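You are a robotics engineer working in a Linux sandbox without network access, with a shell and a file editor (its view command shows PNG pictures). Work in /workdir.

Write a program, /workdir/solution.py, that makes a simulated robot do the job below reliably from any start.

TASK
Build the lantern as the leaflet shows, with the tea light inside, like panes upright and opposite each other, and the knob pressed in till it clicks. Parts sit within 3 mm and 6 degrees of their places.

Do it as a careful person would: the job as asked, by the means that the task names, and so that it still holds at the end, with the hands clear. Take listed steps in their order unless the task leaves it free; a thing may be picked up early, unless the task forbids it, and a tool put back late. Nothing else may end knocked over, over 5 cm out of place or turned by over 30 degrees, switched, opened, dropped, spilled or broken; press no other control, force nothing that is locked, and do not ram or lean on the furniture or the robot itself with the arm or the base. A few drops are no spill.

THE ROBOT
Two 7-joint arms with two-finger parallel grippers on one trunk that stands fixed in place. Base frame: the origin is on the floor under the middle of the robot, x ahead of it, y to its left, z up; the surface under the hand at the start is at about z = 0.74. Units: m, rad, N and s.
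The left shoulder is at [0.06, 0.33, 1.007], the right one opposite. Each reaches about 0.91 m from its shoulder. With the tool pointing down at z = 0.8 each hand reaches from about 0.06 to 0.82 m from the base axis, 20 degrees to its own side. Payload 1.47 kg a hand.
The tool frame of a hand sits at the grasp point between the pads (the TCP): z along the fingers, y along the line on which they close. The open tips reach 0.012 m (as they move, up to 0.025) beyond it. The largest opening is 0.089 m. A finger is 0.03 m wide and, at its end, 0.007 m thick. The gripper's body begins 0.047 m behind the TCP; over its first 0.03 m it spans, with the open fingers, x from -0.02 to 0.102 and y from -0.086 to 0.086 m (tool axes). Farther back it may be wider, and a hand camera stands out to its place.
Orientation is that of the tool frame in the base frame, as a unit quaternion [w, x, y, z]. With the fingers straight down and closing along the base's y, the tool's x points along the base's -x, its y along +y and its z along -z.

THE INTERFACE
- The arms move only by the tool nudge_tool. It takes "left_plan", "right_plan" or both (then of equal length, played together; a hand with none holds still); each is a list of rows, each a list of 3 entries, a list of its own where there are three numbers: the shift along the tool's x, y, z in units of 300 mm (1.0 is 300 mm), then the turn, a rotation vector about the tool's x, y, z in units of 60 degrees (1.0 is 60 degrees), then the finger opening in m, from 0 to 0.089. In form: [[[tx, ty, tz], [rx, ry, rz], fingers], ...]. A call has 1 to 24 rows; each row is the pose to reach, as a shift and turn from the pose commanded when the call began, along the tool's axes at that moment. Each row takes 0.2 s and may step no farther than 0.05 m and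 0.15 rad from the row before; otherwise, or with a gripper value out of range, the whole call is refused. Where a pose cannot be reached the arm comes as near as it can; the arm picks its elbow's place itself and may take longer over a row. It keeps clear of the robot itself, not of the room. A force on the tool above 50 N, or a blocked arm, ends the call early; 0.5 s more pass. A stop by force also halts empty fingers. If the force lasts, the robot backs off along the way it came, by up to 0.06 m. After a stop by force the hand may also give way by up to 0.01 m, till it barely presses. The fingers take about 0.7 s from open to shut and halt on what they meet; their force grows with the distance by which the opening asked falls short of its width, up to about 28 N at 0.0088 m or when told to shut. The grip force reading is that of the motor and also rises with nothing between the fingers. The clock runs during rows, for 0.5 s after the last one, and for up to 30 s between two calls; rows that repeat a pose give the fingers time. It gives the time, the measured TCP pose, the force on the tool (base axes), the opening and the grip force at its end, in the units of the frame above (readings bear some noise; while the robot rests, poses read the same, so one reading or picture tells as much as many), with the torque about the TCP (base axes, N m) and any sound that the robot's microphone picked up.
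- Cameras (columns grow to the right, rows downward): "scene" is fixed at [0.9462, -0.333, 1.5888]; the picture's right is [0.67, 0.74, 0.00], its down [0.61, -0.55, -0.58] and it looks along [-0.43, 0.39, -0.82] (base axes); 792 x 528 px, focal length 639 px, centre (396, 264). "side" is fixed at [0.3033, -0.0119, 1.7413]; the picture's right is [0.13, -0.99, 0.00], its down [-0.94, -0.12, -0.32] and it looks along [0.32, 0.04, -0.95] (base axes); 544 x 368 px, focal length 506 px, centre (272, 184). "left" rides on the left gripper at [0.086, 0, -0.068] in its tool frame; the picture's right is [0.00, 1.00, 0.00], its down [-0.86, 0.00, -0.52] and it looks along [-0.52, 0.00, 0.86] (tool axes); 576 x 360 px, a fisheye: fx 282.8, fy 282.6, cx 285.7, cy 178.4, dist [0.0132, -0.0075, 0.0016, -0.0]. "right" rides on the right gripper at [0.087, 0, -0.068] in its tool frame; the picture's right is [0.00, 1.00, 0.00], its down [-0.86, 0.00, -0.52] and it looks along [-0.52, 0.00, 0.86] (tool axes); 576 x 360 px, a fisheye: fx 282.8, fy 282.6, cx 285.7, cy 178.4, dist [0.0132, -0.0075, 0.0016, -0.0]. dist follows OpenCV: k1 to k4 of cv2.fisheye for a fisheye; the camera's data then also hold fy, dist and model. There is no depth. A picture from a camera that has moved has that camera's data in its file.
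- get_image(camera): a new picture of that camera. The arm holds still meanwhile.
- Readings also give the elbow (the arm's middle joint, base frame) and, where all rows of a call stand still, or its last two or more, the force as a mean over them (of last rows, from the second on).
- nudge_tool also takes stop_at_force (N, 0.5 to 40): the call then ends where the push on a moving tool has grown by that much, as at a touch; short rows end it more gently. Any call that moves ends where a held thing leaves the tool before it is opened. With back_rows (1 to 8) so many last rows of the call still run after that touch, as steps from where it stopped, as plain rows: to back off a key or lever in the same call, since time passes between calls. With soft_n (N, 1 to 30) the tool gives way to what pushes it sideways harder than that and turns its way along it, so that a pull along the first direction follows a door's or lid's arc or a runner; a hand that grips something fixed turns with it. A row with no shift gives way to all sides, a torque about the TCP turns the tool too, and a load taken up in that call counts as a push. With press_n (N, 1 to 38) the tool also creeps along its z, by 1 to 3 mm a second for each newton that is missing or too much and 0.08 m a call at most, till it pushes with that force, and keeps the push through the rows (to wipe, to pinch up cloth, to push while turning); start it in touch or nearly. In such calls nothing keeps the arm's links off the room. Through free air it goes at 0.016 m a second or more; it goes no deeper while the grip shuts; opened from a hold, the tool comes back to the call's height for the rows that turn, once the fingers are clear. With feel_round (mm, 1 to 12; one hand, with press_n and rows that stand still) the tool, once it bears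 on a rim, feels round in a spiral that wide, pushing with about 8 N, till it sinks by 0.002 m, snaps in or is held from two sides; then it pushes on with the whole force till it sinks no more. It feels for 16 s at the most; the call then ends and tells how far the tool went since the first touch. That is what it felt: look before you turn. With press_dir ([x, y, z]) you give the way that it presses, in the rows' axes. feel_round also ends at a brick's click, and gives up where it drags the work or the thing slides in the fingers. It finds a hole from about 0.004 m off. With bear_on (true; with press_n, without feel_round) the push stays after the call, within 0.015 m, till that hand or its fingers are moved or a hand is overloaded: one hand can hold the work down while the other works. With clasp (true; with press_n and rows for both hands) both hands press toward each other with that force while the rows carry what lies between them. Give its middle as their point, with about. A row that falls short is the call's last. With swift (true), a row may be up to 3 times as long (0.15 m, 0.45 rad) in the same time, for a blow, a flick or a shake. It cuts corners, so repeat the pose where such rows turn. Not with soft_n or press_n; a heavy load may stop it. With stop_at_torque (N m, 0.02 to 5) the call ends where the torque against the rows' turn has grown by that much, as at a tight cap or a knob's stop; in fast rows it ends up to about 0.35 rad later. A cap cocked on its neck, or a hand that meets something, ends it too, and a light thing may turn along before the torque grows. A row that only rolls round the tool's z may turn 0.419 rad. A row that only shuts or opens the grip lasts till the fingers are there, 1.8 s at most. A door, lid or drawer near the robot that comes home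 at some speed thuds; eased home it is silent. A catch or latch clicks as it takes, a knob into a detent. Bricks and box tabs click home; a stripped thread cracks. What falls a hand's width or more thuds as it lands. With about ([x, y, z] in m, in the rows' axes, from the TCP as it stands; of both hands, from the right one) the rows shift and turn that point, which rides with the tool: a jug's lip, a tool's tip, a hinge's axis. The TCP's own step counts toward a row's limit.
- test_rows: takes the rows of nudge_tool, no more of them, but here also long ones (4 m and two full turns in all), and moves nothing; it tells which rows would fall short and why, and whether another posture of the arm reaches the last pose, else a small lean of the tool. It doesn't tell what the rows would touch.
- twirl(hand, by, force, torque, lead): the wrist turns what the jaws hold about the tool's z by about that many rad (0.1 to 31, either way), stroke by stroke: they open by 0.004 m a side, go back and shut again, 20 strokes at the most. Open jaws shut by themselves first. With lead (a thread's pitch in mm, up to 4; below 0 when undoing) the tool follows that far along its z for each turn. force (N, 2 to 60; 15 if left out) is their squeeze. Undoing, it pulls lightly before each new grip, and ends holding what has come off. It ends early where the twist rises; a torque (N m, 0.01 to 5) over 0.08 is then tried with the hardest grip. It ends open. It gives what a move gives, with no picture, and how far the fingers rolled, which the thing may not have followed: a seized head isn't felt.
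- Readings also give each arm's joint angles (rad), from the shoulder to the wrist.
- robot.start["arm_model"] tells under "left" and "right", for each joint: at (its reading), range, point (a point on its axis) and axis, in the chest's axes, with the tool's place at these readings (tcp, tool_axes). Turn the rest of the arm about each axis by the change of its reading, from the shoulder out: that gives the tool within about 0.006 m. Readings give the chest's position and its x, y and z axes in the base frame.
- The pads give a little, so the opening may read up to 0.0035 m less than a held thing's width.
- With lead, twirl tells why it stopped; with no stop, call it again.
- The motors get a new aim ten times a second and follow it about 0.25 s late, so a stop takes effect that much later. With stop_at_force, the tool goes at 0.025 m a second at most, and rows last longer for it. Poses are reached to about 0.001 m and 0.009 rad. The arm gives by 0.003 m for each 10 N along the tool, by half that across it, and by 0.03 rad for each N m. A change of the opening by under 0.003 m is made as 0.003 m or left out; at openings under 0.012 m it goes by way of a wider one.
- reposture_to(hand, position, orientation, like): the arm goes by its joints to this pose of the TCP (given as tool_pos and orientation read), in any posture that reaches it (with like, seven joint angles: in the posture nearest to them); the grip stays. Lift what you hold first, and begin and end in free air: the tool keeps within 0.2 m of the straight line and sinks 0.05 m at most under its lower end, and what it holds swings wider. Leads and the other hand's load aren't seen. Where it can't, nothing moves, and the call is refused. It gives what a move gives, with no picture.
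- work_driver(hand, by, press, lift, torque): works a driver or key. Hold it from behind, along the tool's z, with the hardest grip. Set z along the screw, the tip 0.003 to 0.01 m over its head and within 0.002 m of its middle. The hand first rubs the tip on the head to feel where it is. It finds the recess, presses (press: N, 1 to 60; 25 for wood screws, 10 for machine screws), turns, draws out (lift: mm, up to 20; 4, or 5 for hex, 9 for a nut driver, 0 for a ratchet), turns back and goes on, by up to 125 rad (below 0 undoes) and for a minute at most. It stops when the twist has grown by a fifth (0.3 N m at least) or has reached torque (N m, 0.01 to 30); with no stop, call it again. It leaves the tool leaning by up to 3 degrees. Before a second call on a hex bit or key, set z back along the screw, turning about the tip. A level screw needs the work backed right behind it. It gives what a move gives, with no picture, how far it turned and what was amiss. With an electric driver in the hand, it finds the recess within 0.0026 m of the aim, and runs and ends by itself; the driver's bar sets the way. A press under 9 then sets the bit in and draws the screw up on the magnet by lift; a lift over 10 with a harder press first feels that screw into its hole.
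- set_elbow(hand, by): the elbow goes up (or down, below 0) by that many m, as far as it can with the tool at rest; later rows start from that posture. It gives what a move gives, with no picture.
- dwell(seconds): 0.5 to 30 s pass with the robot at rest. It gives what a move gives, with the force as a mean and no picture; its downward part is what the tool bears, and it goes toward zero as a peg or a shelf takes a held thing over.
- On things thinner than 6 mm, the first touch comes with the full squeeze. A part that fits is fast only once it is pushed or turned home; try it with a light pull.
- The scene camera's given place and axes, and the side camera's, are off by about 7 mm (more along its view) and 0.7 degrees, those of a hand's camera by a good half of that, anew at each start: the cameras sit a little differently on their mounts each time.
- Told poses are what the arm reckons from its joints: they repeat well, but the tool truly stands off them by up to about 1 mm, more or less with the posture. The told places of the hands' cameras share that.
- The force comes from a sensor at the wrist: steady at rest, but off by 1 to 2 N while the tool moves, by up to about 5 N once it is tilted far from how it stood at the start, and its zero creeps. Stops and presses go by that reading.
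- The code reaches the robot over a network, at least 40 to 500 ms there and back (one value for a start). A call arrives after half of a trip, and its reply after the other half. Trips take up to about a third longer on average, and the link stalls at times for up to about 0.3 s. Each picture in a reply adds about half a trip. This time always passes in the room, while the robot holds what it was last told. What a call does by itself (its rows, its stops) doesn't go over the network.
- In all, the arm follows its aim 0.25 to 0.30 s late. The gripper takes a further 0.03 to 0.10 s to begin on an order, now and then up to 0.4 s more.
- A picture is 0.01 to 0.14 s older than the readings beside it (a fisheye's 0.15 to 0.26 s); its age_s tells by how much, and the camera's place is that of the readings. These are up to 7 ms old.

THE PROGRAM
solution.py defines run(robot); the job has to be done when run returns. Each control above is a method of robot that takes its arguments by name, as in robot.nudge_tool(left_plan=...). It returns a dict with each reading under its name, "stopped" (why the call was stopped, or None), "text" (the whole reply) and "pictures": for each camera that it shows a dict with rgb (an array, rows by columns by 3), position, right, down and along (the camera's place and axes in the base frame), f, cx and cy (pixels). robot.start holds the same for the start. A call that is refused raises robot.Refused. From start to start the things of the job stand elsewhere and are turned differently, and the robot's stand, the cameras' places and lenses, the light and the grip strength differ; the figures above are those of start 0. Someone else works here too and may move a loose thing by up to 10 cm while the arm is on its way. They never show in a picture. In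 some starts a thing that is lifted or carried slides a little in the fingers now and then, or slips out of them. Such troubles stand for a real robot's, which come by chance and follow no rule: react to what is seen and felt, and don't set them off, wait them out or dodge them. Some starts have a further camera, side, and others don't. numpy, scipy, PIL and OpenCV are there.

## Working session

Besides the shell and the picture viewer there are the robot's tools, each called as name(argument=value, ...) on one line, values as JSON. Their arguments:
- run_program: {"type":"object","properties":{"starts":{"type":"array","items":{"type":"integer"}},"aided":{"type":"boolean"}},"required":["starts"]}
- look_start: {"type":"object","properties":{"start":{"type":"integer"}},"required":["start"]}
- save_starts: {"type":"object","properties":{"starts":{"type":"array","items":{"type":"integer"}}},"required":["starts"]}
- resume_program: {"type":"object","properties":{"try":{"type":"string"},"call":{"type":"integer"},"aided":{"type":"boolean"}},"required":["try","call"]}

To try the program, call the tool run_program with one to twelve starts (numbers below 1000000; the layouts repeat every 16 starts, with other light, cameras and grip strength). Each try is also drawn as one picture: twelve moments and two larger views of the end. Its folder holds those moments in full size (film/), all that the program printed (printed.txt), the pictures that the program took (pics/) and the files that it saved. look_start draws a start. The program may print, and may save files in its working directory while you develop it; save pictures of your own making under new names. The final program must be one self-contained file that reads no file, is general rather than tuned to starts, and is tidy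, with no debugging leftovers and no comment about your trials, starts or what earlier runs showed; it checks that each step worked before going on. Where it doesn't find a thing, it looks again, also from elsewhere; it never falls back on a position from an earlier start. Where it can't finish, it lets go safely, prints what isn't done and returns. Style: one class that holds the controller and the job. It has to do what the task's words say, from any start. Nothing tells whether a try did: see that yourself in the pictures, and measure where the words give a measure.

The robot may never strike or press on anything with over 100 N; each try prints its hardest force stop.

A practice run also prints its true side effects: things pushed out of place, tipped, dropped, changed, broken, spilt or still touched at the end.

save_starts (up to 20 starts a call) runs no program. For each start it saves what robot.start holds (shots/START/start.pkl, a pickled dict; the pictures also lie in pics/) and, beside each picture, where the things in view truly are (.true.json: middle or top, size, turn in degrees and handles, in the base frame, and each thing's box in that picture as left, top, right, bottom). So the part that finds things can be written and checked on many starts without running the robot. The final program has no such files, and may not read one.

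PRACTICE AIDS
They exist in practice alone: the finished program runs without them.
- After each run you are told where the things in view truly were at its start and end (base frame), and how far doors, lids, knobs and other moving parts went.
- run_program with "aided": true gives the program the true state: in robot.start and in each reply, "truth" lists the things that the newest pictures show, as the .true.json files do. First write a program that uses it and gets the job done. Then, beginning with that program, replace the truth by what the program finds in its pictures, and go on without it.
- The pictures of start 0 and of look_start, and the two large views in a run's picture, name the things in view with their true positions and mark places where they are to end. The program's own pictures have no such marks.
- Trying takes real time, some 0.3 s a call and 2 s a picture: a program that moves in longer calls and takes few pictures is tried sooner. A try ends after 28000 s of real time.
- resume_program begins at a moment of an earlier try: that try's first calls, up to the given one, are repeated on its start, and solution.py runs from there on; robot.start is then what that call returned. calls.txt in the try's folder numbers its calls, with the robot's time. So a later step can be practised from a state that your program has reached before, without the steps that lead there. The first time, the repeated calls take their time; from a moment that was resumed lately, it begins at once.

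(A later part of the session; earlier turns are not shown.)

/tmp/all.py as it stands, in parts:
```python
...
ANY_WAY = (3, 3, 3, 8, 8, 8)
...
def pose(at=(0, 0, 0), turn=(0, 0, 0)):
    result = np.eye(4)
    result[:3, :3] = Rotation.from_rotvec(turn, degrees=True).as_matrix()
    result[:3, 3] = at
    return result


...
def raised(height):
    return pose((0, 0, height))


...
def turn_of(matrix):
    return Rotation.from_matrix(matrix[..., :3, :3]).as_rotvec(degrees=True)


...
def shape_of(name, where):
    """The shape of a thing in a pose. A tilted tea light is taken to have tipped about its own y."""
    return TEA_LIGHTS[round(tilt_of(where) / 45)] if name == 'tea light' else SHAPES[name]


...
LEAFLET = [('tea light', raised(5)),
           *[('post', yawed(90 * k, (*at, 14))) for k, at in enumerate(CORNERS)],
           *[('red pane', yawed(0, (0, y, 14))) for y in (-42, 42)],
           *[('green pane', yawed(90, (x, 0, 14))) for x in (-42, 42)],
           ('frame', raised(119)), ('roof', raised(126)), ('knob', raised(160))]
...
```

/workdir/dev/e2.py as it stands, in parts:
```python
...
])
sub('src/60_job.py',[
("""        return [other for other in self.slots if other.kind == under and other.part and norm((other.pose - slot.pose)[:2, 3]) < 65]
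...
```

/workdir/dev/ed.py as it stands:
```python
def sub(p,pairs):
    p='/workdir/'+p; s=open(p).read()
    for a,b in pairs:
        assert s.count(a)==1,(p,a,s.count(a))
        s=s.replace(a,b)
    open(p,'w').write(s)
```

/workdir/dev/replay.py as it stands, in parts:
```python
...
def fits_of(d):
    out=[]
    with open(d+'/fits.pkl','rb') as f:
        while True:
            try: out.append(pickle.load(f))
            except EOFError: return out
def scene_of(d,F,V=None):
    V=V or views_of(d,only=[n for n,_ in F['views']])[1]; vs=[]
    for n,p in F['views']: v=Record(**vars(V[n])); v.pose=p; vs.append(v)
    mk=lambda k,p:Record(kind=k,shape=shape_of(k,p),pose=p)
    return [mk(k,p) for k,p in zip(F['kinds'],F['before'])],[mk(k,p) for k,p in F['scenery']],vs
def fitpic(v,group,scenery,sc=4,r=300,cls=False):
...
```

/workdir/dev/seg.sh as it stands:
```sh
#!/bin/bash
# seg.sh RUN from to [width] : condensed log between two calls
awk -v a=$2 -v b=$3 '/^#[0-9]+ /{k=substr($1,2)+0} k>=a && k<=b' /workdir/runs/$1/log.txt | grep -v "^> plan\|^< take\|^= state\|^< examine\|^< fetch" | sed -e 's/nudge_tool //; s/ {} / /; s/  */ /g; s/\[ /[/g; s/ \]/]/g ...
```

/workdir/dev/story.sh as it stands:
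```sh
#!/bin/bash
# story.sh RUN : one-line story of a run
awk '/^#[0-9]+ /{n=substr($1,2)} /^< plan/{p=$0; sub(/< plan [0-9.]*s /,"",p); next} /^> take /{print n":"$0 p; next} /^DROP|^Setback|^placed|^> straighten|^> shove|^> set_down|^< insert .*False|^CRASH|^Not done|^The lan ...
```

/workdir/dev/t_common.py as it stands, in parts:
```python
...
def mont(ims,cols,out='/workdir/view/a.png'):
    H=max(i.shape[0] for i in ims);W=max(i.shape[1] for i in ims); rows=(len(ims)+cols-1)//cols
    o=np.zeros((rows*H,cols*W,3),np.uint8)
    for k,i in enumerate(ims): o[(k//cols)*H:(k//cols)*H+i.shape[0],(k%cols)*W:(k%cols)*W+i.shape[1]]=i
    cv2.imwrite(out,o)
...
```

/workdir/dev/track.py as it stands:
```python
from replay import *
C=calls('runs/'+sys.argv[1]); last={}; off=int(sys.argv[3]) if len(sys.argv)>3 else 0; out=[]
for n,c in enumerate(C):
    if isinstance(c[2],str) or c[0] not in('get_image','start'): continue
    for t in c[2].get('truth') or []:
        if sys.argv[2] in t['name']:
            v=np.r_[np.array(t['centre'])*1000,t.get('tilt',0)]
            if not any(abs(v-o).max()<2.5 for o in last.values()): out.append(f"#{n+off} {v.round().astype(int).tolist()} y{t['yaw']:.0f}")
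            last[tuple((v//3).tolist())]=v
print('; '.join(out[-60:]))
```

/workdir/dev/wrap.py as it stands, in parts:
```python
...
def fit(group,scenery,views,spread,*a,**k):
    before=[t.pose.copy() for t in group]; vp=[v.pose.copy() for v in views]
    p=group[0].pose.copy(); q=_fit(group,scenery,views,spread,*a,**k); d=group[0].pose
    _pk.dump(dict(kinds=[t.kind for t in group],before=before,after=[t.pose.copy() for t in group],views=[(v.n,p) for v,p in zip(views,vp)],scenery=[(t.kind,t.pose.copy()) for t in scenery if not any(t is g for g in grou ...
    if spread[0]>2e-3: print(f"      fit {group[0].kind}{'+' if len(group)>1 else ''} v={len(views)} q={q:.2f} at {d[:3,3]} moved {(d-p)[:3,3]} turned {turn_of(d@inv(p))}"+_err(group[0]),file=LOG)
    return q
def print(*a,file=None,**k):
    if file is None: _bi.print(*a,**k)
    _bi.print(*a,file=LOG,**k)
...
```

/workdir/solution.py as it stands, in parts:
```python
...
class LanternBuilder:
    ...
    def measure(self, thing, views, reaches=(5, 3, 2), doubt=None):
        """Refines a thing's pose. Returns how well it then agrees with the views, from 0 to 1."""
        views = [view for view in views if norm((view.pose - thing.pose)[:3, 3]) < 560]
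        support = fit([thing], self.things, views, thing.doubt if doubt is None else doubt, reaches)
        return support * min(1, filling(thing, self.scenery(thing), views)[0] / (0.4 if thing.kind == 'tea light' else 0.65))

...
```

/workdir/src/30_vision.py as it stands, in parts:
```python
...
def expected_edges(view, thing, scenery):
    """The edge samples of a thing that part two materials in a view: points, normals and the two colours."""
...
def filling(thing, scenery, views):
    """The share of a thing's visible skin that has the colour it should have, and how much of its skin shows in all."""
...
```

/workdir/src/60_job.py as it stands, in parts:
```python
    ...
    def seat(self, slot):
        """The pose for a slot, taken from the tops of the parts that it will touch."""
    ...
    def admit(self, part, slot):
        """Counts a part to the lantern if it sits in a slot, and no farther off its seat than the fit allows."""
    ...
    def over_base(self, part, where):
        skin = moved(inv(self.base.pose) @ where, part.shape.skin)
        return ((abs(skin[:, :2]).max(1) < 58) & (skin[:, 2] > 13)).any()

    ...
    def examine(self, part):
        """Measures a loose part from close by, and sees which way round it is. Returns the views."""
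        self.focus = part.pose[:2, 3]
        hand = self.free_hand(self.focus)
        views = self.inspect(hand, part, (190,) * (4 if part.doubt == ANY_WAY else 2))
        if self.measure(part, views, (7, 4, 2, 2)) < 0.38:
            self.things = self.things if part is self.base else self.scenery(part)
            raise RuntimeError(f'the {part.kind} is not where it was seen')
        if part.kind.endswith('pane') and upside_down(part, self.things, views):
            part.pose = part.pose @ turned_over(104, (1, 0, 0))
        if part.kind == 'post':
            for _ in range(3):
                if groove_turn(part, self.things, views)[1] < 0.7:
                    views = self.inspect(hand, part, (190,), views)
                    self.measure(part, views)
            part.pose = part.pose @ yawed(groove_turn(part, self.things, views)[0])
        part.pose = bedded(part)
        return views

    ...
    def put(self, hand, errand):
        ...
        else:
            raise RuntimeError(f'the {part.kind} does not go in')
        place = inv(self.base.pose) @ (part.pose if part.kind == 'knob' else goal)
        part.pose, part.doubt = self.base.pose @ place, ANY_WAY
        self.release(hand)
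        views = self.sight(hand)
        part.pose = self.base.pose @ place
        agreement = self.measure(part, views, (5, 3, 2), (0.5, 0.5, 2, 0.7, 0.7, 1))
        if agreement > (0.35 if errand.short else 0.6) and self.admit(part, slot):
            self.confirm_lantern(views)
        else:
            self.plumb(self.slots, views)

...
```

```bash
cd /workdir; cat build.sh; for r in 110 113 115 117; do echo == $r; bash dev/story.sh 035_start$r; done; grep -c "miss\|False" runs/035_*/log.txt | tr '\n' ' '; grep -c "> straighten" runs/035_*/log.txt | tr '\n' ' '; sed -n 1,30p src/10_head.py
```

```text
#!/bin/bash
# build.sh [experiment.py] : dev build with logging; build.sh final : clean build
cd /workdir
if [ "$1" = final ]; then cat src/[0-9]*.py > solution.py; else cat src/[0-9]*.py $1 dev/wrap.py > solution.py; fi
python -c "import ast;ast.parse(open('solution.py').read())"
== 110
51:base(L1,46.5,0,0,0,0); 58:set_down [left]; 72:tea light(L0,38,270,0,0,0); 94:OK; 99:post(L1,18,0,0,0,0); 119:OK; 124:post(L1,18,0,0,0,0); 147:OK; 152:post(L2,18,0,0,1,0); 159:fingers did not close on the post.; 177:post(L7,18,0,0,0,0); 198:OK; 203:post(L2,18,0,0,0,0); 234:OK; 240:red pane(R23,3,0,22,2,0); 266:OK; 271:red pane(R23,3,0,22,0,0); 298:OK; 298:straighten [post]; 316:green pane(R24,3,180,22,2,0); 345:OK; 350:green pane(R26,3,180,22,2,0); 377:OK; 382:frame(L1,32,270,0,0,0); 389:frame slipped.; 407:frame(L3,32,0,0,0,0); 428:OK; 434:roof(R1,26,0,0,0,0); 456:OK; 462:knob(L57,18,180,0,1,80); 496:OK; 517:The lantern is built.
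== 113
50:tea light(L1,38,255,0,0,0); 72:OK; 77:post(L1,18,0,0,0,0); 100:OK; 106:post(L1,18,0,0,0,0); 131:OK; 137:post(L3,18,0,0,0,0); 162:OK; 167:post(L2,18,0,0,0,0); 188:OK; 193:red pane(L28,3,0,22,1,0); 229:red pane NOTSEEN.; 247:red pane(L23,3,0,22,0,0); 275:OK; 281:red pane(L39,3,0,22,10,10); 310:OK; 310:straighten [post]; 330:green pane(R35,3,180,22,10,10); 352:miss; 369:OK; 374:green pane(R25,3,180,22,2,0); 402:OK; 408:frame(L1,32,270,0,0,0); 426:OK; 432:roof(R1,26,0,0,0,0); 451:OK; 456:knob(L55,18,0,0,1,80); 485:OK; 510:The lantern is built.
== 115
50:tea light(L1,38,330,0,0,0); 71:OK; 83:post(L1,18,0,0,0,0); 107:OK; 118:post(L1,18,0,0,0,0); 139:OK; 148:post(L4,18,0,0,0,0); 174:OK; 186:post(L4,18,0,0,0,0); 220:OK; 225:red pane(R24,3,180,22,2,0); 252:OK; 258:red pane(L31,3,180,22,10,10); 285:OK; 291:green pane(R28,3,0,22,2,0); 317:OK; 322:green pane(R24,3,0,22,1,0); 354:OK; 360:frame(L2,32,0,0,0,0); 368:frame slipped.; 391:frame(L10,32,90,0,19,0); 408:OK; 413:roof(R1,26,0,0,0,0); 436:OK; 441:knob(L55,18,210,0,1,80); 471:OK; 490:The lantern is built.
== 117
50:tea light(R1,38,270,0,0,0); 69:OK; 79:post(L1,18,0,0,0,0); 102:OK; 108:post(L1,18,0,0,0,0); 135:OK; 141:post(L4,18,0,0,0,0); 170:OK; 175:post(L4,18,0,0,0,0); 197:OK; 203:red pane(R24,3,180,22,2,0); 232:OK; 239:red pane(R24,3,180,22,1,0); 276:red pane(L23,3,180,22,3,0); 305:OK; 310:green pane(R23,3,0,22,1,0); 338:OK; 344:green pane(R24,3,0,22,1,0); 386:OK; 390:frame(L1,32,270,0,0,0); 408:OK; 414:roof(R1,26,270,0,0,0); 432:OK; 438:knob(L55,18,330,0,1,80); 468:OK; 487:The lantern is built.
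runs/035_start109/log.txt:0 runs/035_start110/log.txt:0 runs/035_start111/log.txt:0 runs/035_start112/log.txt:0 runs/035_start113/log.txt:1 runs/035_start114/log.txt:0 runs/035_start115/log.txt:0 runs/035_start116/log.txt:0 runs/035_start117/log.txt:0 runs/035_start120/log.txt:3 runs/035_start109/log.txt:1 runs/035_start110/log.txt:1 runs/035_start111/log.txt:0 runs/035_start112/log.txt:0 runs/035_start113/log.txt:1 runs/035_start114/log.txt:0 runs/035_start115/log.txt:0 runs/035_start116/log.txt:0 runs/035_start117/log.txt:0 runs/035_start120/log.txt:0 """Builds the wooden lantern with two arms, guided by the two hand cameras and by touch.

Lengths are in millimetres and angles in degrees (joints in radians); a pose is a 4 x 4 matrix.
Every thing is modelled as a few coloured convex solids. The models serve to find things in
pictures, to measure them by their edges, and to keep the hands clear of them.
"""
import contextlib
import itertools
from types import SimpleNamespace as Record

import cv2
import numpy as np
from numpy.linalg import inv, norm
from scipy import ndimage
from scipy.spatial import ConvexHull
from scipy.spatial.transform import Rotation

HANDS = ('left', 'right')
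TABLE = 740.0
UP = np.array([0.0, 0.0, 1.0])
ANY_WAY = (3, 3, 3, 8, 8, 8)
LIGHT, DARK, RED, GREEN, WHITE, BRASS, PLAIN, BLACK = range(8)


def other_hand(hand):
    return HANDS[hand == 'left']


def among(thing, things):
    return any(thing is other for other in things)
```

View /workdir/runs/035_start110/film.png

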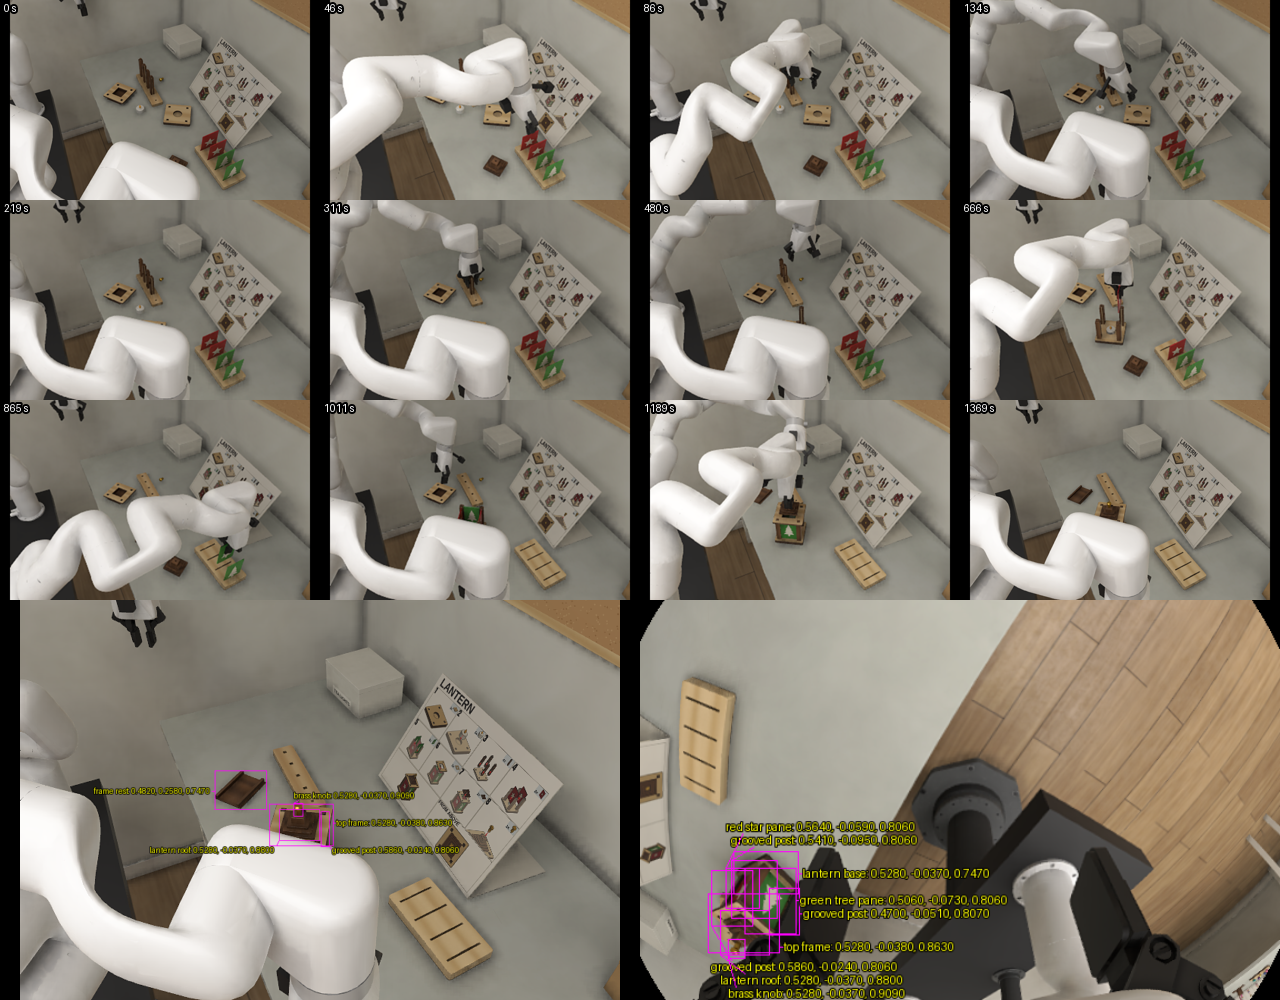

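```bash
cd /workdir; bash dev/seg.sh 035_start113 205 232 130 | tail -32; python dev/track.py 035_start113 "red star" | cut -c1-600; echo; bash dev/seg.sh 035_start117 258 278 130 | tail -26; python dev/track.py 035_start117 "red star" | cut -c1-700
```

```text
> insert ['left', 'red pane']
#209 L {saf4} p=[553.4 77.7 903.8] w=2.9 F=[0.8, 0.3, -0.1] 
#210 #211  fit base+ v=1 q=0.87 ERR [-0.12 -0.59 -1.16] yaw -0.6 tilt 0.1/0
 fit base+ v=1 q=0.92 ERR [-0.88 1.58 -0.88] yaw -0.6 tilt 0.1/0
 fit post v=2 q=0.85 ERR [0.15 -0.67 -0.45] yaw 0.1 tilt 0.4/0
#212 L {saf4} p=[552.9 77.2 854.1] w=2.9 F=[0.5, 0.2, -0.1] 
#213 L {saf4} p=[552.6 78.1 850.8] w=2.9 F=[0.6, 0.1, -0.6] 
#214 #215  fit base+ v=1 q=0.82 ERR [0.33 -0.37 -1.15] yaw -0.5 tilt 0.1/0
 fit base+ v=1 q=0.92 ERR [-0.58 1.44 -0.57] yaw -0.6 tilt 0.2/0
 fit post v=2 q=0.92 ERR [0.43 -0.16 -1.62] yaw 0.6 tilt 0.3/0
< insert 1.0s True
#216 L p=[552.5 77.9 850.9] w=12.8 F=[0.7, 0.4, -0.1] 
#217 L p=[553. 78.2 890.7] w=12.8 F=[0.2, 0.2, -0.1] 
#218 #219  fit base+ v=1 q=0.78 ERR [0.19 -0.06 -1.21] yaw -0.5 tilt 0.1/0
 fit base+ v=1 q=0.82 ERR [-0.76 1.51 -0.83] yaw -0.5 tilt 0.1/0
 fit red pane v=2 q=0.34 ERR [-0.1 -0.21 -2.39] yaw -3.2 tilt 0.5/0
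 fit post v=2 q=0.83 ERR [0.49 -0.13 -0.73] yaw 0.1 tilt 0.3/0
< put 3.1s 
> fetch ['red pane']
> examine ['red pane']
#220 R p=[370. -539.8 1059.6] w=88.7 F=[0.2, 0.1, 0.0] 
#221 L p=[526.9 86.4 904.8] w=88.7 F=[0.7, 0.6, 0.2] 
#222 #223 L p=[570.7 70.4 907.1] w=88.7 F=[0.5, 0.2, 0.1] 
#224 #225 L p=[534.6 82.6 907.2] w=88.7 F=[0.5, 0.3, 0.1] 
#226 L p=[535.1 83.6 907.2] w=88.7 F=[0.3, 0.6, 0.0] 
#227 #228 L p=[504.1 76.8 943.8] w=88.7 F=[0.6, 0.4, 0.2] 
#229  fit red pane v=4 q=0.37 ERR [-7.45 3.59 0.16] yaw -0.2 tilt 9.5/0
Setback: the red pane is not where it was seen.
> survey []
#230 L p=[452.6 469. 1009.2] w=88.7 F=[0.4, 0.3, 0.1] 
#231 L p=[370.3 540.3 1060.6] w=88.7 F=[0.7, 0.2, -0.1] 
#232 L p=[579.6 225.2 1007.5] w=88.7 F=[1.0, 0.3, -0.3] 
#0 [707, 71, 797, 2] y1; #0 [708, 21, 797, 2] y1; #203 [553, 77, 959, 0] y76; #206 [552, 77, 932, 0] y76; #210 [553, 77, 879, 0] y76; #214 [552, 77, 826, 0] y76; #218 [553, 77, 806, 0] y77; #259 [472, 95, 958, 0] y77; #262 [471, 97, 933, 1] y76; #266 [471, 97, 878, 0] y76; #270 [471, 97, 820, 1] y76; #274 [472, 97, 806, 0] y76

#259 R {saf4} p=[560.2 28.4 855.7] w=2.8 F=[0.1, 0.2, -0.4] 
#260 R {saf4} p=[560.7 27.4 853.8] w=2.8 F=[0.1, 0.3, -0.5] 
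#261 #262  fit base+ v=1 q=0.72 ERR [0.12 -0.46 -0.13] yaw -0.4 tilt 0.1/0
 fit base+ v=1 q=0.90 ERR [1.27 -0.42 -1.86] yaw -0.6 tilt 0.0/0
 fit post v=2 q=0.72 ERR [0.39 0.55 -0.83] yaw -0.0 tilt 0.3/0
< insert 1.1s True
#263 R p=[560.6 27.5 853.9] w=12.9 F=[0.2, 0.3, 0.2] 
#264 R p=[560.5 27.8 894.3] w=12.9 F=[0.1, 0.4, 0.1] 
#265 #266  fit base+ v=1 q=0.76 ERR [0.12 -0.64 -0.54] yaw -0.5 tilt 0.1/0
 fit base+ v=1 q=0.90 ERR [0.47 -0.62 -1.19] yaw -0.6 tilt 0.1/0
 fit red pane v=2 q=0.65 ERR [0.5 -0.17 -4.47] yaw 1.4 tilt 1.7/0
 fit post v=2 q=0.88 ERR [0.35 0.27 0.2] yaw -0.5 tilt 0.1/0
< put 3.9s 
> fetch ['red pane']
> examine ['red pane']
#267 R p=[367.8 -540. 1057.3] w=12.9 F=[0.4, 0.2, 0.0] 
#268 R p=[369.3 -539.3 1058.7] w=12.9 F=[-0.2, 0.4, 0.2] 
#269 L p=[512.4 26.9 941.6] w=88.8 F=[-0.6, 1.0, 0.9] 
#270 #271 L p=[575.6 22. 949.9] w=88.8 F=[-0.8, 1.0, 0.1] 
#272 #273 L p=[611.6 26.9 942.3] w=88.8 F=[-0.3, 0.9, 0.5] 
#274 #275 L p=[538. 69.8 941.5] w=88.8 F=[-0.7, 1.0, 0.7] 
#276  fit red pane v=4 q=0.45 ERR [-3.66 0.39 -0.3] yaw -0.0 tilt 3.0/0
< plan 1.1s ('left', 23, 3, 180, 22, 3, 0)
> take ['red pane']
#277 L p=[538.1 69.8 941.6] w=22.8 F=[-0.6, 1.2, 0.7] 
#278 L p=[561.4 27. 872.2] w=22.8 F=[-0.4, 0.8, 0.8] 
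#0 [605, -161, 797, 2] y-6; #0 [600, -211, 797, 2] y-6; #215 [477, 37, 957, 0] y82; #218 [478, 37, 932, 0] y82; #223 [478, 37, 878, 0] y82; #227 [478, 37, 826, 0] y82; #231 [478, 37, 806, 0] y82; #250 [562, 27, 958, 0] y82; #253 [562, 27, 933, 0] y83; #257 [561, 28, 879, 0] y83; #261 [561, 27, 827, 0] y83; #265 [562, 27, 806, 0] y83; #288 [473, 38, 806, 0] y83; #291 [555, 28, 933, 0] y82; #296 [555, 28, 879, 0] y82; #300 [555, 28, 827, 0] y82; #304 [556, 28, 806, 0] y83
```

```bash
cd /workdir/dev; cat > t23.py <<'E'
from replay import *
ims=[]
for run,n in (('035_start113',219),('035_start113',229),('035_start117',266),('035_start117',276)):
    d='/workdir/runs/'+run; f=[f for f in fits_of(d) if f['n']==n and f['kinds']==['red pane']][0]
    (t,),s,vs=scene_of(d,f); base=[x for x in s if x.kind=='base'][0]
    t.pose=min([base.pose@p for k,p in LEAFLET if k=='red pane'],key=lambda p:norm((p-t.pose)[:3,3])); t.shape=shape_of(t.kind,t.pose)
    q=fit([t],s,vs,(0.3,0.3,0.3,0.2,0.2,0.3),(3,2)); print(run,n,round(q,2),np.round(filling(t,s,vs),2),[len(expected_edges(v,t,s+[t])[0]) for v in vs])
    if n in(219,229): ims+=[fitpic(v,[t],s,2,230) for v in vs]
mont(ims,3)
E
python t23.py
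```

```text
035_start113 219 0.31 [0.86 0.21] [28, 29]
035_start113 229 0.88 [0.83 0.8 ] [46, 47, 47, 47]
035_start117 266 0.65 [0.8  0.17] [27, 23]
035_start117 276 0.86 [0.84 0.74] [46, 45, 30, 43]
```

View /workdir/view/a.png

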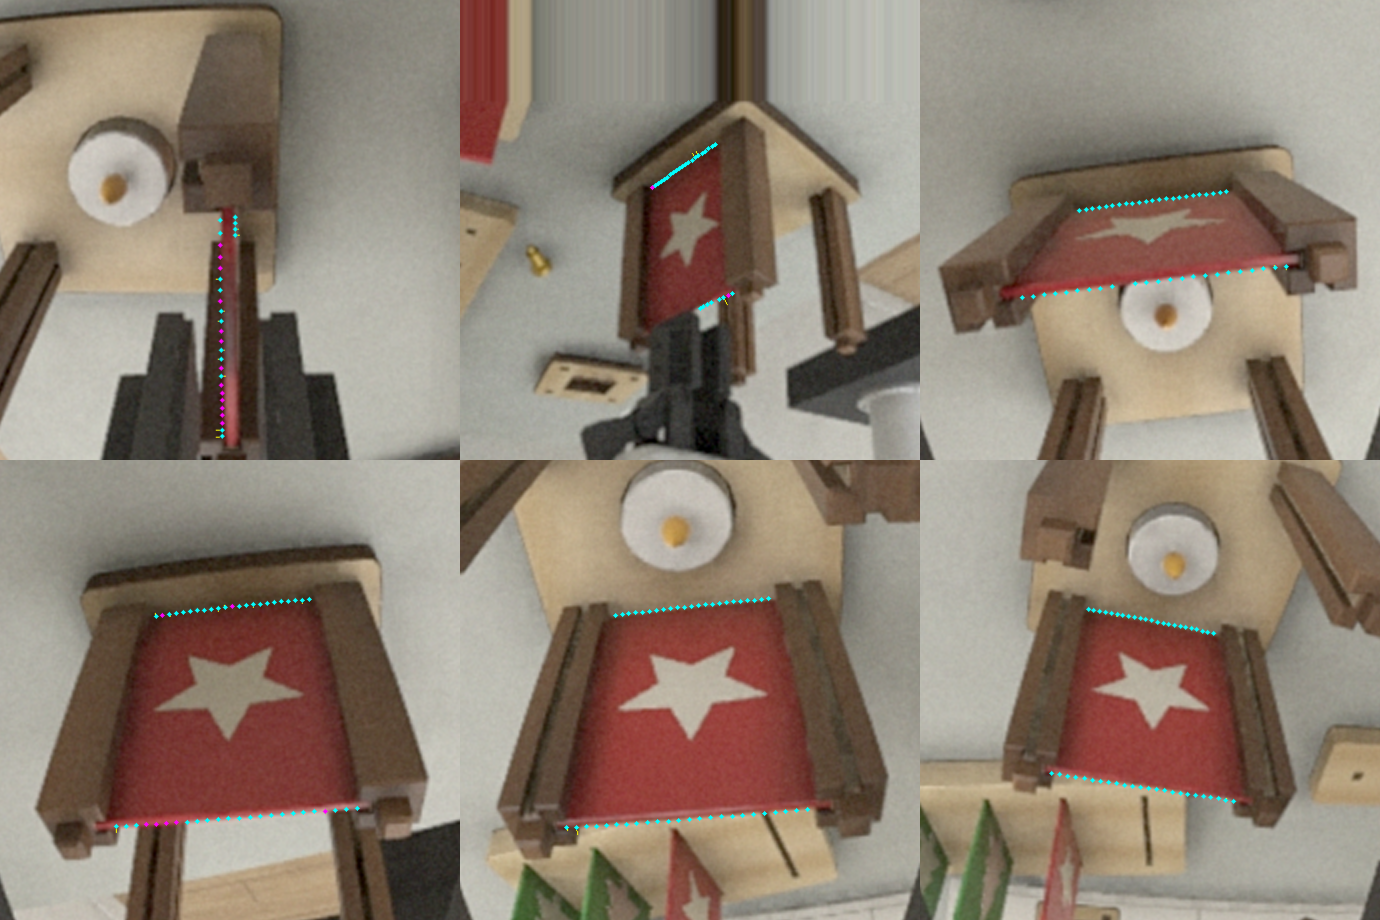

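```bash
cd /workdir/dev; cat > t23.py <<'E'
from replay import *
for run,n in (('035_start113',229),('035_start117',276)):
    d='/workdir/runs/'+run; f=[f for f in fits_of(d) if f['n']==n and f['kinds']==['red pane']][0]
    (t,),s,vs=scene_of(d,f); base=[x for x in s if x.kind=='base'][0]
    p=min([base.pose@p for k,p in LEAFLET if k=='red pane'],key=lambda p:norm((p-t.pose)[:3,3]))
    for dz in (0,1,2,-1):
      for sp in (ANY_WAY,(1,1,2,1,1,1)):
        t.pose=raised(dz)@p; q=fit([t],s,vs,sp,(7,4,2,2)); o=inv(p)@t.pose; print(run,dz,sp[0],round(q,2),o[:3,3],turn_of(o))
E
python t23.py; grep -n -A16 "^def bedded" ../src/25_kinds.py; sed -n 1,28p ../src/25_kinds.py; sed -n 50,84p ../src/25_kinds.py
```

```text
035_start113 0 3 0.91 [ 0.25 -0.14  0.65] [0.17 0.04 0.34]
035_start113 0 1 0.88 [-0.05 -0.13  0.64] [0.18 0.06 0.3 ]
035_start113 1 3 0.9 [-0.15 -0.1   0.66] [0.2  0.05 0.29]
035_start113 1 1 0.88 [-0.06 -0.14  0.63] [0.17 0.08 0.29]
035_start113 2 3 0.88 [ 0.06 -0.12  0.65] [0.18 0.05 0.31]
035_start113 2 1 0.88 [-0.04 -0.14  0.64] [0.17 0.06 0.3 ]
035_start113 -1 3 0.34 [ 1.95 16.7   2.08] [9.59 0.08 0.31]
035_start113 -1 1 0.88 [-0.05 -0.14  0.64] [0.18 0.07 0.29]
035_start117 0 3 0.64 [-3.64  0.55  0.35] [-0.2   0.1   0.52]
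035_start117 0 1 0.85 [0.04 0.66 0.33] [-0.16 -0.05  0.57]
035_start117 1 3 0.83 [0.64 0.68 0.34] [-0.17 -0.05  0.59]
035_start117 1 1 0.86 [0.03 0.67 0.33] [-0.16 -0.04  0.57]
035_start117 2 3 0.83 [0.73 0.67 0.33] [-0.17 -0.07  0.59]
035_start117 2 1 0.85 [0.03 0.67 0.33] [-0.16 -0.04  0.57]
035_start117 -1 3 0.45 [0.07 6.27 0.39] [ 2.97 -0.08  0.52]
035_start117 -1 1 0.85 [0.03 0.67 0.32] [-0.15 -0.04  0.57]
111:def bedded(part):
112-    """A part's pose, made exact if it is close to lying on the bare table. A round part on its side gets its y level."""
113-    spec, where = KINDS[part.kind], part.pose
114-    if spec.turns == ALL_ROUND and abs(where[2, 2]) < 0.99:
115-        where = where @ yawed(np.degrees(np.arctan2(-where[2, 1], -where[2, 0])))
116-    middle = moved(where, part.shape.middle)
117-    for (turn, height), flip, spin in itertools.product(table_attitudes(part.kind), spec.flips, QUARTERS):
118-        up = (where @ flip @ yawed(spin))[:3, :3] @ turn[2, :3]
119-        gap = middle[2] - height - moved(turn, part.shape.middle)[2]
120-        if up[2] > 0.995 and abs(gap) < 2.5:
121-            return pose(middle - (0, 0, gap), np.degrees(np.cross(up, (0, 0, 1)))) @ pose(-middle) @ where
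122-    return where
123-
124-
def pinch(point, yaws, width, bites, spare=16, swings=range(-180, 180, 10), cost=0):
    """Grasps about a point of a part: the tool's pose in the part's frame, for each way round, swing and depth."""
    return [Record(tool=pose(point) @ yawed(yaw) @ pose(turn=(0, 180 + swing, 0)) @ raised(bite - finger_tip(width)),
                   width=width, opening=min(89, width + spare), cost=cost + 9 * rank)
            for yaw in yaws for swing in swings for rank, bite in enumerate(bites)]


def finger_tip(opening):
    """How far the finger tips reach beyond the grasp point."""
    return np.sqrt(55 ** 2 - (opening / 2 - 9) ** 2) - 30


def lying(turn, height, span, step):
    return [(yawed(yaw) @ pose(turn=turn), TABLE + height) for yaw in np.arange(0, span, step)]


def kind(count, rests, fallen=(), grasps=(), turns=(0,), flip=None, depth=0, play=0.0, freedom=(0,) * 6, shorts=(0,), sag=0):
    """Describes things of which there are count.

    rests and fallen are their attitudes as laid out and as they may come to lie. The turns about the upright,
    and the flip, leave a part looking the same. It goes into its seat by depth, may miss that sideways by play,
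    is let go one of the shorts above it, and is then free to shift and turn a little. A long part can slide down
    in the fingers by sag and still be held.
    """
    return Record(count=count, rests=rests, fallen=list(fallen), grasps=grasps, turns=turns, depth=depth, play=play,
                  flips=[np.eye(4)] + [flip] * (flip is not None), freedom=np.array(freedom), shorts=shorts, sag=sag)


UPRIGHT, QUARTERS, ALL_ROUND = (0, 0, 0), range(0, 360, 90), range(0, 360, 15)
PANE = kind(2, lying(UPRIGHT, 5, 180, 4), lying((90, 0, 0), 1.5, 360, 4),
            pinch((0, 0, 90), (0, 180), 3, (36, 18, 10), 20)
            + [grasp for height in (92, 52, 14) for grasp in pinch((0, 0, height), (90, 270), 73, (6, 1.2), 7, cost=40)]
            + [grasp for x, z in itertools.product((-22, 0, 22), (90, 52, 14))
               for grasp in pinch((x, 0, z), (0, 180), 3, (6,), 12, range(-180, 180, 15), cost=60)],
            (0, 180), depth=113, play=0.6, shorts=(22, 46, 72), sag=20)
KINDS = {
    'frame': kind(1, lying(UPRIGHT, 14, 90, 5), lying(UPRIGHT, 0, 90, 5),
                  rim_grasps(43.45, 3.5, 32, (2.6, 0), 14, (-60, -45, -25, -10, 0, 10, 25, 45, 60)),
                  QUARTERS, turned_over(7, (1, 0, 0)), depth=8, play=1.6, freedom=(2, 2, 0, 0, 0, 2)),
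    'base': kind(1, lying(UPRIGHT, 0, 90, 5), (), rim_grasps(36.6, 10, 46.5, (2.5, 0), 7, (-10, 0, 10)), QUARTERS),
    'post': kind(4, lying(UPRIGHT, 16, 90, 15), lying((0, 90, 0), 9, 180, 4),
                 pinch((0, 0, 95), QUARTERS, 18, (35, 20, 12, 7, 2, -3)) + pinch((0, 0, 109), QUARTERS, 8, (3,), cost=90),
                 flip=turned_over(105, (1, 1, 0)), depth=8, play=1.0, freedom=(1.5, 1.5, 0, 9, 9, 9), sag=20),
    'red pane': PANE,
    'green pane': PANE,
    # A roof on its back is turned over in stages: let go on its edge at 63 degrees, it tips upright.
    'roof': kind(1, lying(UPRIGHT, 6, 90, 8),
                 lying((180, 0, 0), 34, 90, 8) + lying((129, 0, 0), 31.5, 360, 8) + lying((63, 0, 0), 32, 360, 8),
                 pinch((0, 0, 26), QUARTERS, 26, (6.5, 3, 0), 20) + pinch((0, 0, 3), QUARTERS, 71.6, (3, -8), 14, cost=90)
                 + pinch((0, 0, 16.5), QUARTERS, 71.6, (8,), 14, (-90, -80, 80, 90), cost=90),
                 QUARTERS, depth=6, play=1.4, freedom=(2, 2, 0, 0, 0, 4)),
    'tea light': kind(1, lying(UPRIGHT, 0, 1, 1), lying((0, 90, 0), 19, 360, 15) + lying((0, 133, 0), 28.9, 360, 15),
                      pinch((0, 0, 14), ALL_ROUND, 38, (4, 0), 18, range(-180, 180, 15)), ALL_ROUND, depth=9, play=1.6),
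    'knob': kind(1, lying((0, 79, 0), 5.4, 360, 12), lying((180, 0, 0), 24, 1, 1),
                 pinch((0, 0, 19), range(0, 360, 30), 18, (7.5, 5, 2.5), 14) + end_grasps(pose((0, 0, 5.4), (0, 79, 0)), 9, 30),
                 ALL_ROUND, depth=6, play=1.0, freedom=(3, 3, 16, 16, 16, 0)),
    'post block': kind(1, lying(UPRIGHT, 0, 180, 3)),
    'pane block': kind(1, lying(UPRIGHT, 0, 180, 4)),
    'frame rest': kind(1, ()),
}
TUMBLED = [(pose(turn=turn), None) for turn in Rotation.random(1500, 0).as_rotvec(degrees=True)]
# The leaflet's steps: each part and its place on the base. A post's grooves face its own x and y.
LEAFLET = [('tea light', raised(5)),
```

```bash
cd /workdir/dev; python - <<'E'
from ed import sub
sub('src/60_job.py',[
("""        if self.measure(part, views, (7, 4, 2, 2)) < 0.38:
""","""        built_in = part is not self.base and self.over_base(part, part.pose)  # few of its edges show there
        snug = built_in and self.measure(part, views, (7, 4, 2, 2), (1, 1, 2, 1, 1, 1)) > 0.75
        if not snug and self.measure(part, views, (7, 4, 2, 2)) < 0.38:
"""),
("""        if agreement > (0.35 if errand.short else 0.6) and self.admit(part, slot):
""","""        part.pose = raised(max(0, (self.seat(slot) - part.pose)[2, 3])) @ part.pose
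        if agreement > (0.35 if errand.short else 0.6) and self.admit(part, slot):
"""),
])
E
cd ..; ./build.sh final; python -c "import solution"; python -m pyflakes solution.py 2>&1 | head; grep -n "open(\|pickle\|truth\|start [0-9]\|trial run\|TODO" solution.py | head; wc solution.py; sed -n 31,166p src/10_head.py
```

```text
python3.13: No module named pyflakes
  1845  13105 105644 solution.py


def pose(at=(0, 0, 0), turn=(0, 0, 0)):
    result = np.eye(4)
    result[:3, :3] = Rotation.from_rotvec(turn, degrees=True).as_matrix()
    result[:3, 3] = at
    return result


def yawed(angle, at=(0, 0, 0)):
    return pose(at, (0, 0, angle))


def raised(height):
    return pose((0, 0, height))


def moved(by, points):
    return np.asarray(points, float) @ by[:3, :3].T + by[:3, 3]


def turn_of(matrix):
    return Rotation.from_matrix(matrix[..., :3, :3]).as_rotvec(degrees=True)


def tilt_of(where):
    return np.degrees(np.arccos(np.clip(where[2, 2], -1, 1)))


def levelled(where, height):
    return yawed(np.degrees(np.arctan2(where[1, 0], where[0, 0])), (*where[:2, 3], height))


def carry(things, goal):
    """Moves things as one, the first of them to a goal."""
    change = goal @ inv(things[0].pose)
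    for thing in things:
        thing.pose = change @ thing.pose


def unit(vectors):
    return vectors / (norm(vectors, axis=-1, keepdims=True) + 1e-12)


def slab(width, depth, low, high, at=(0, 0), corner=0.0):
    """Vertices of a box, its upright edges cut back by corner."""
    return [(at[0] + sx * (width / 2 - a), at[1] + sy * (depth / 2 - b), z)
            for sx in (-1, 1) for sy in (-1, 1) for z in (low, high) for a, b in {(corner, 0), (0, corner)}]


def lathed(*rings, sides=20):
    """Vertices of a round body through rings of (radius, height)."""
    angles = np.arange(sides) * 2 * np.pi / sides
    return [(r * np.cos(a), r * np.sin(a), z) for r, z in rings for a in angles]


def shape(*solids, up=(0, 0, 1)):
    """Faces, edge samples and skin samples of solids given as (vertices, side colour, cap colour).

    White stands out from the table only on faces that look up.
    """
    faces, colours, edges, skin = [], [], [], []
    for vertices, side, cap in solids:
        hull = ConvexHull(vertices)
        _, first, face_of = np.unique(hull.equations.round(4) + 0.0, axis=0, return_index=True, return_inverse=True)
        planes, face_of = hull.equations[first], face_of.ravel()
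        colour = np.where(abs(planes[:, 2]) > 0.9, cap, side)
        colour[(colour == WHITE) & (planes[:, :3] @ up < 0.5)] = PLAIN
        faces.append(planes)
        colours.append(colour)
        for triangle, neighbours, face in zip(hull.points[hull.simplices], hull.neighbors, face_of):
            for k, other in enumerate(face_of[neighbours]):
                a, b = np.delete(triangle, k, 0)
                length = norm(b - a)
                if face < other and length > 1.2:
                    count, trim = int(length // 3) + 1, min(1.5, length / 3) / length
                    for share in trim + (np.arange(count) + 0.5) / count * (1 - 2 * trim):
                        edges.append([*(a + share * (b - a)), *unit(b - a), *planes[face, :3], *planes[other, :3],
                                      colour[face], colour[other]])
            steps = int(norm(triangle - np.roll(triangle, 1, 0), axis=1).max() // 5) + 1
            mix = np.array([(i, j, steps - i - j) for i in range(steps + 1) for j in range(steps + 1 - i)]) / steps
            skin.append(np.c_[mix @ triangle, np.tile([*planes[face, :3], colour[face]], (len(mix), 1))])
    most = max(map(len, faces))
    skin = np.vstack(skin)
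    result = Record(faces=np.array([np.resize(f, (most, 4)) for f in faces]), edges=np.array(edges),
                    colours=np.array([np.resize(c, most) for c in colours]),
                    low=skin[:, :3].min(0), high=skin[:, :3].max(0))
    result.middle, result.radius = (result.low + result.high) / 2, norm(result.high - result.low) / 2
    skin = skin[np.unique(np.c_[skin[:, :3] // 4, skin[:, 3:].round()], axis=0, return_index=True)[1]]
    skin = np.random.default_rng(0).permutation(skin[distance(result, skin[:, :3] + 0.3 * skin[:, 3:6]) > 0])
    result.skin, result.normals, result.tints = skin[:, :3], skin[:, 3:6], skin[:, 6].astype(int)
    result.probes = outline_probes(result)
    return result


def outline_probes(form):
    """Pairs of points just inside and outside a shape's edges: inner, outer, edge, two normals, colour, crease."""
    edges = form.edges.copy()
    swap = edges[:, 12] > edges[:, 13]
    edges[swap, 6:] = edges[swap][:, [9, 10, 11, 6, 7, 8, 13, 12]]
    points, first, second, crease = edges[:, :3], edges[:, 6:9], edges[:, 9:12], edges[:, 12:13] != edges[:, 13:]
    outward = unit(np.where(crease, second - first * (first * second).sum(1, keepdims=True), first + second))
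    inner, outer = points - 3.5 * outward, points + 4 * outward
    inner = np.where(distance(form, inner)[:, None] > 0.1, points - 2 * outward, inner)
    keep = (edges[:, 12] < PLAIN) & (distance(form, outer) > np.where(crease[:, 0], 0.5, 2))
    keep &= ~crease[:, 0] | (distance(form, inner + 0.3 * first) > 0)
    return np.random.default_rng(0).permutation(np.c_[inner, outer, points, first, second, edges[:, 12], crease][keep])[:120]


def distance(form, points):
    """How far points lie outside a shape, measured square to its faces; below zero inside."""
    heights = points @ form.faces.reshape(-1, 4)[:, :3].T + form.faces[..., 3].ravel()
    return heights.reshape(len(points), *form.faces.shape[:2]).max(2).min(1)


def cast(things, origin, rays):
    """Depth and colour of what rays from origin meet first; PLAIN where they meet no thing."""
    depth, colour = np.full(len(rays), np.inf), np.full(len(rays), PLAIN)
    for thing in things:
        form, start = thing.shape, moved(inv(thing.pose), origin)
        local = rays @ thing.pose[:3, :3]
        near = np.flatnonzero(norm(np.cross(local, form.middle - start), axis=1) < form.radius)
        if not len(near):
            continue
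        slope = (local[near] @ form.faces.reshape(-1, 4)[:, :3].T).reshape(len(near), *form.faces.shape[:2]) + 1e-12
        reach = -(form.faces[..., :3] @ start + form.faces[..., 3]) / slope
        entries = np.where(slope < 0, reach, -np.inf)
        enter = entries.max(2)
        enter[(enter > np.where(slope > 0, reach, np.inf).min(2)) | (enter < 0)] = np.inf
        rows, solid = np.arange(len(near)), enter.argmin(1)
        nearer = enter[rows, solid] < depth[near]
        depth[near[nearer]] = enter[rows, solid][nearer]
        colour[near[nearer]] = form.colours[solid, entries[rows, solid].argmax(1)][nearer]
    return depth, colour
```

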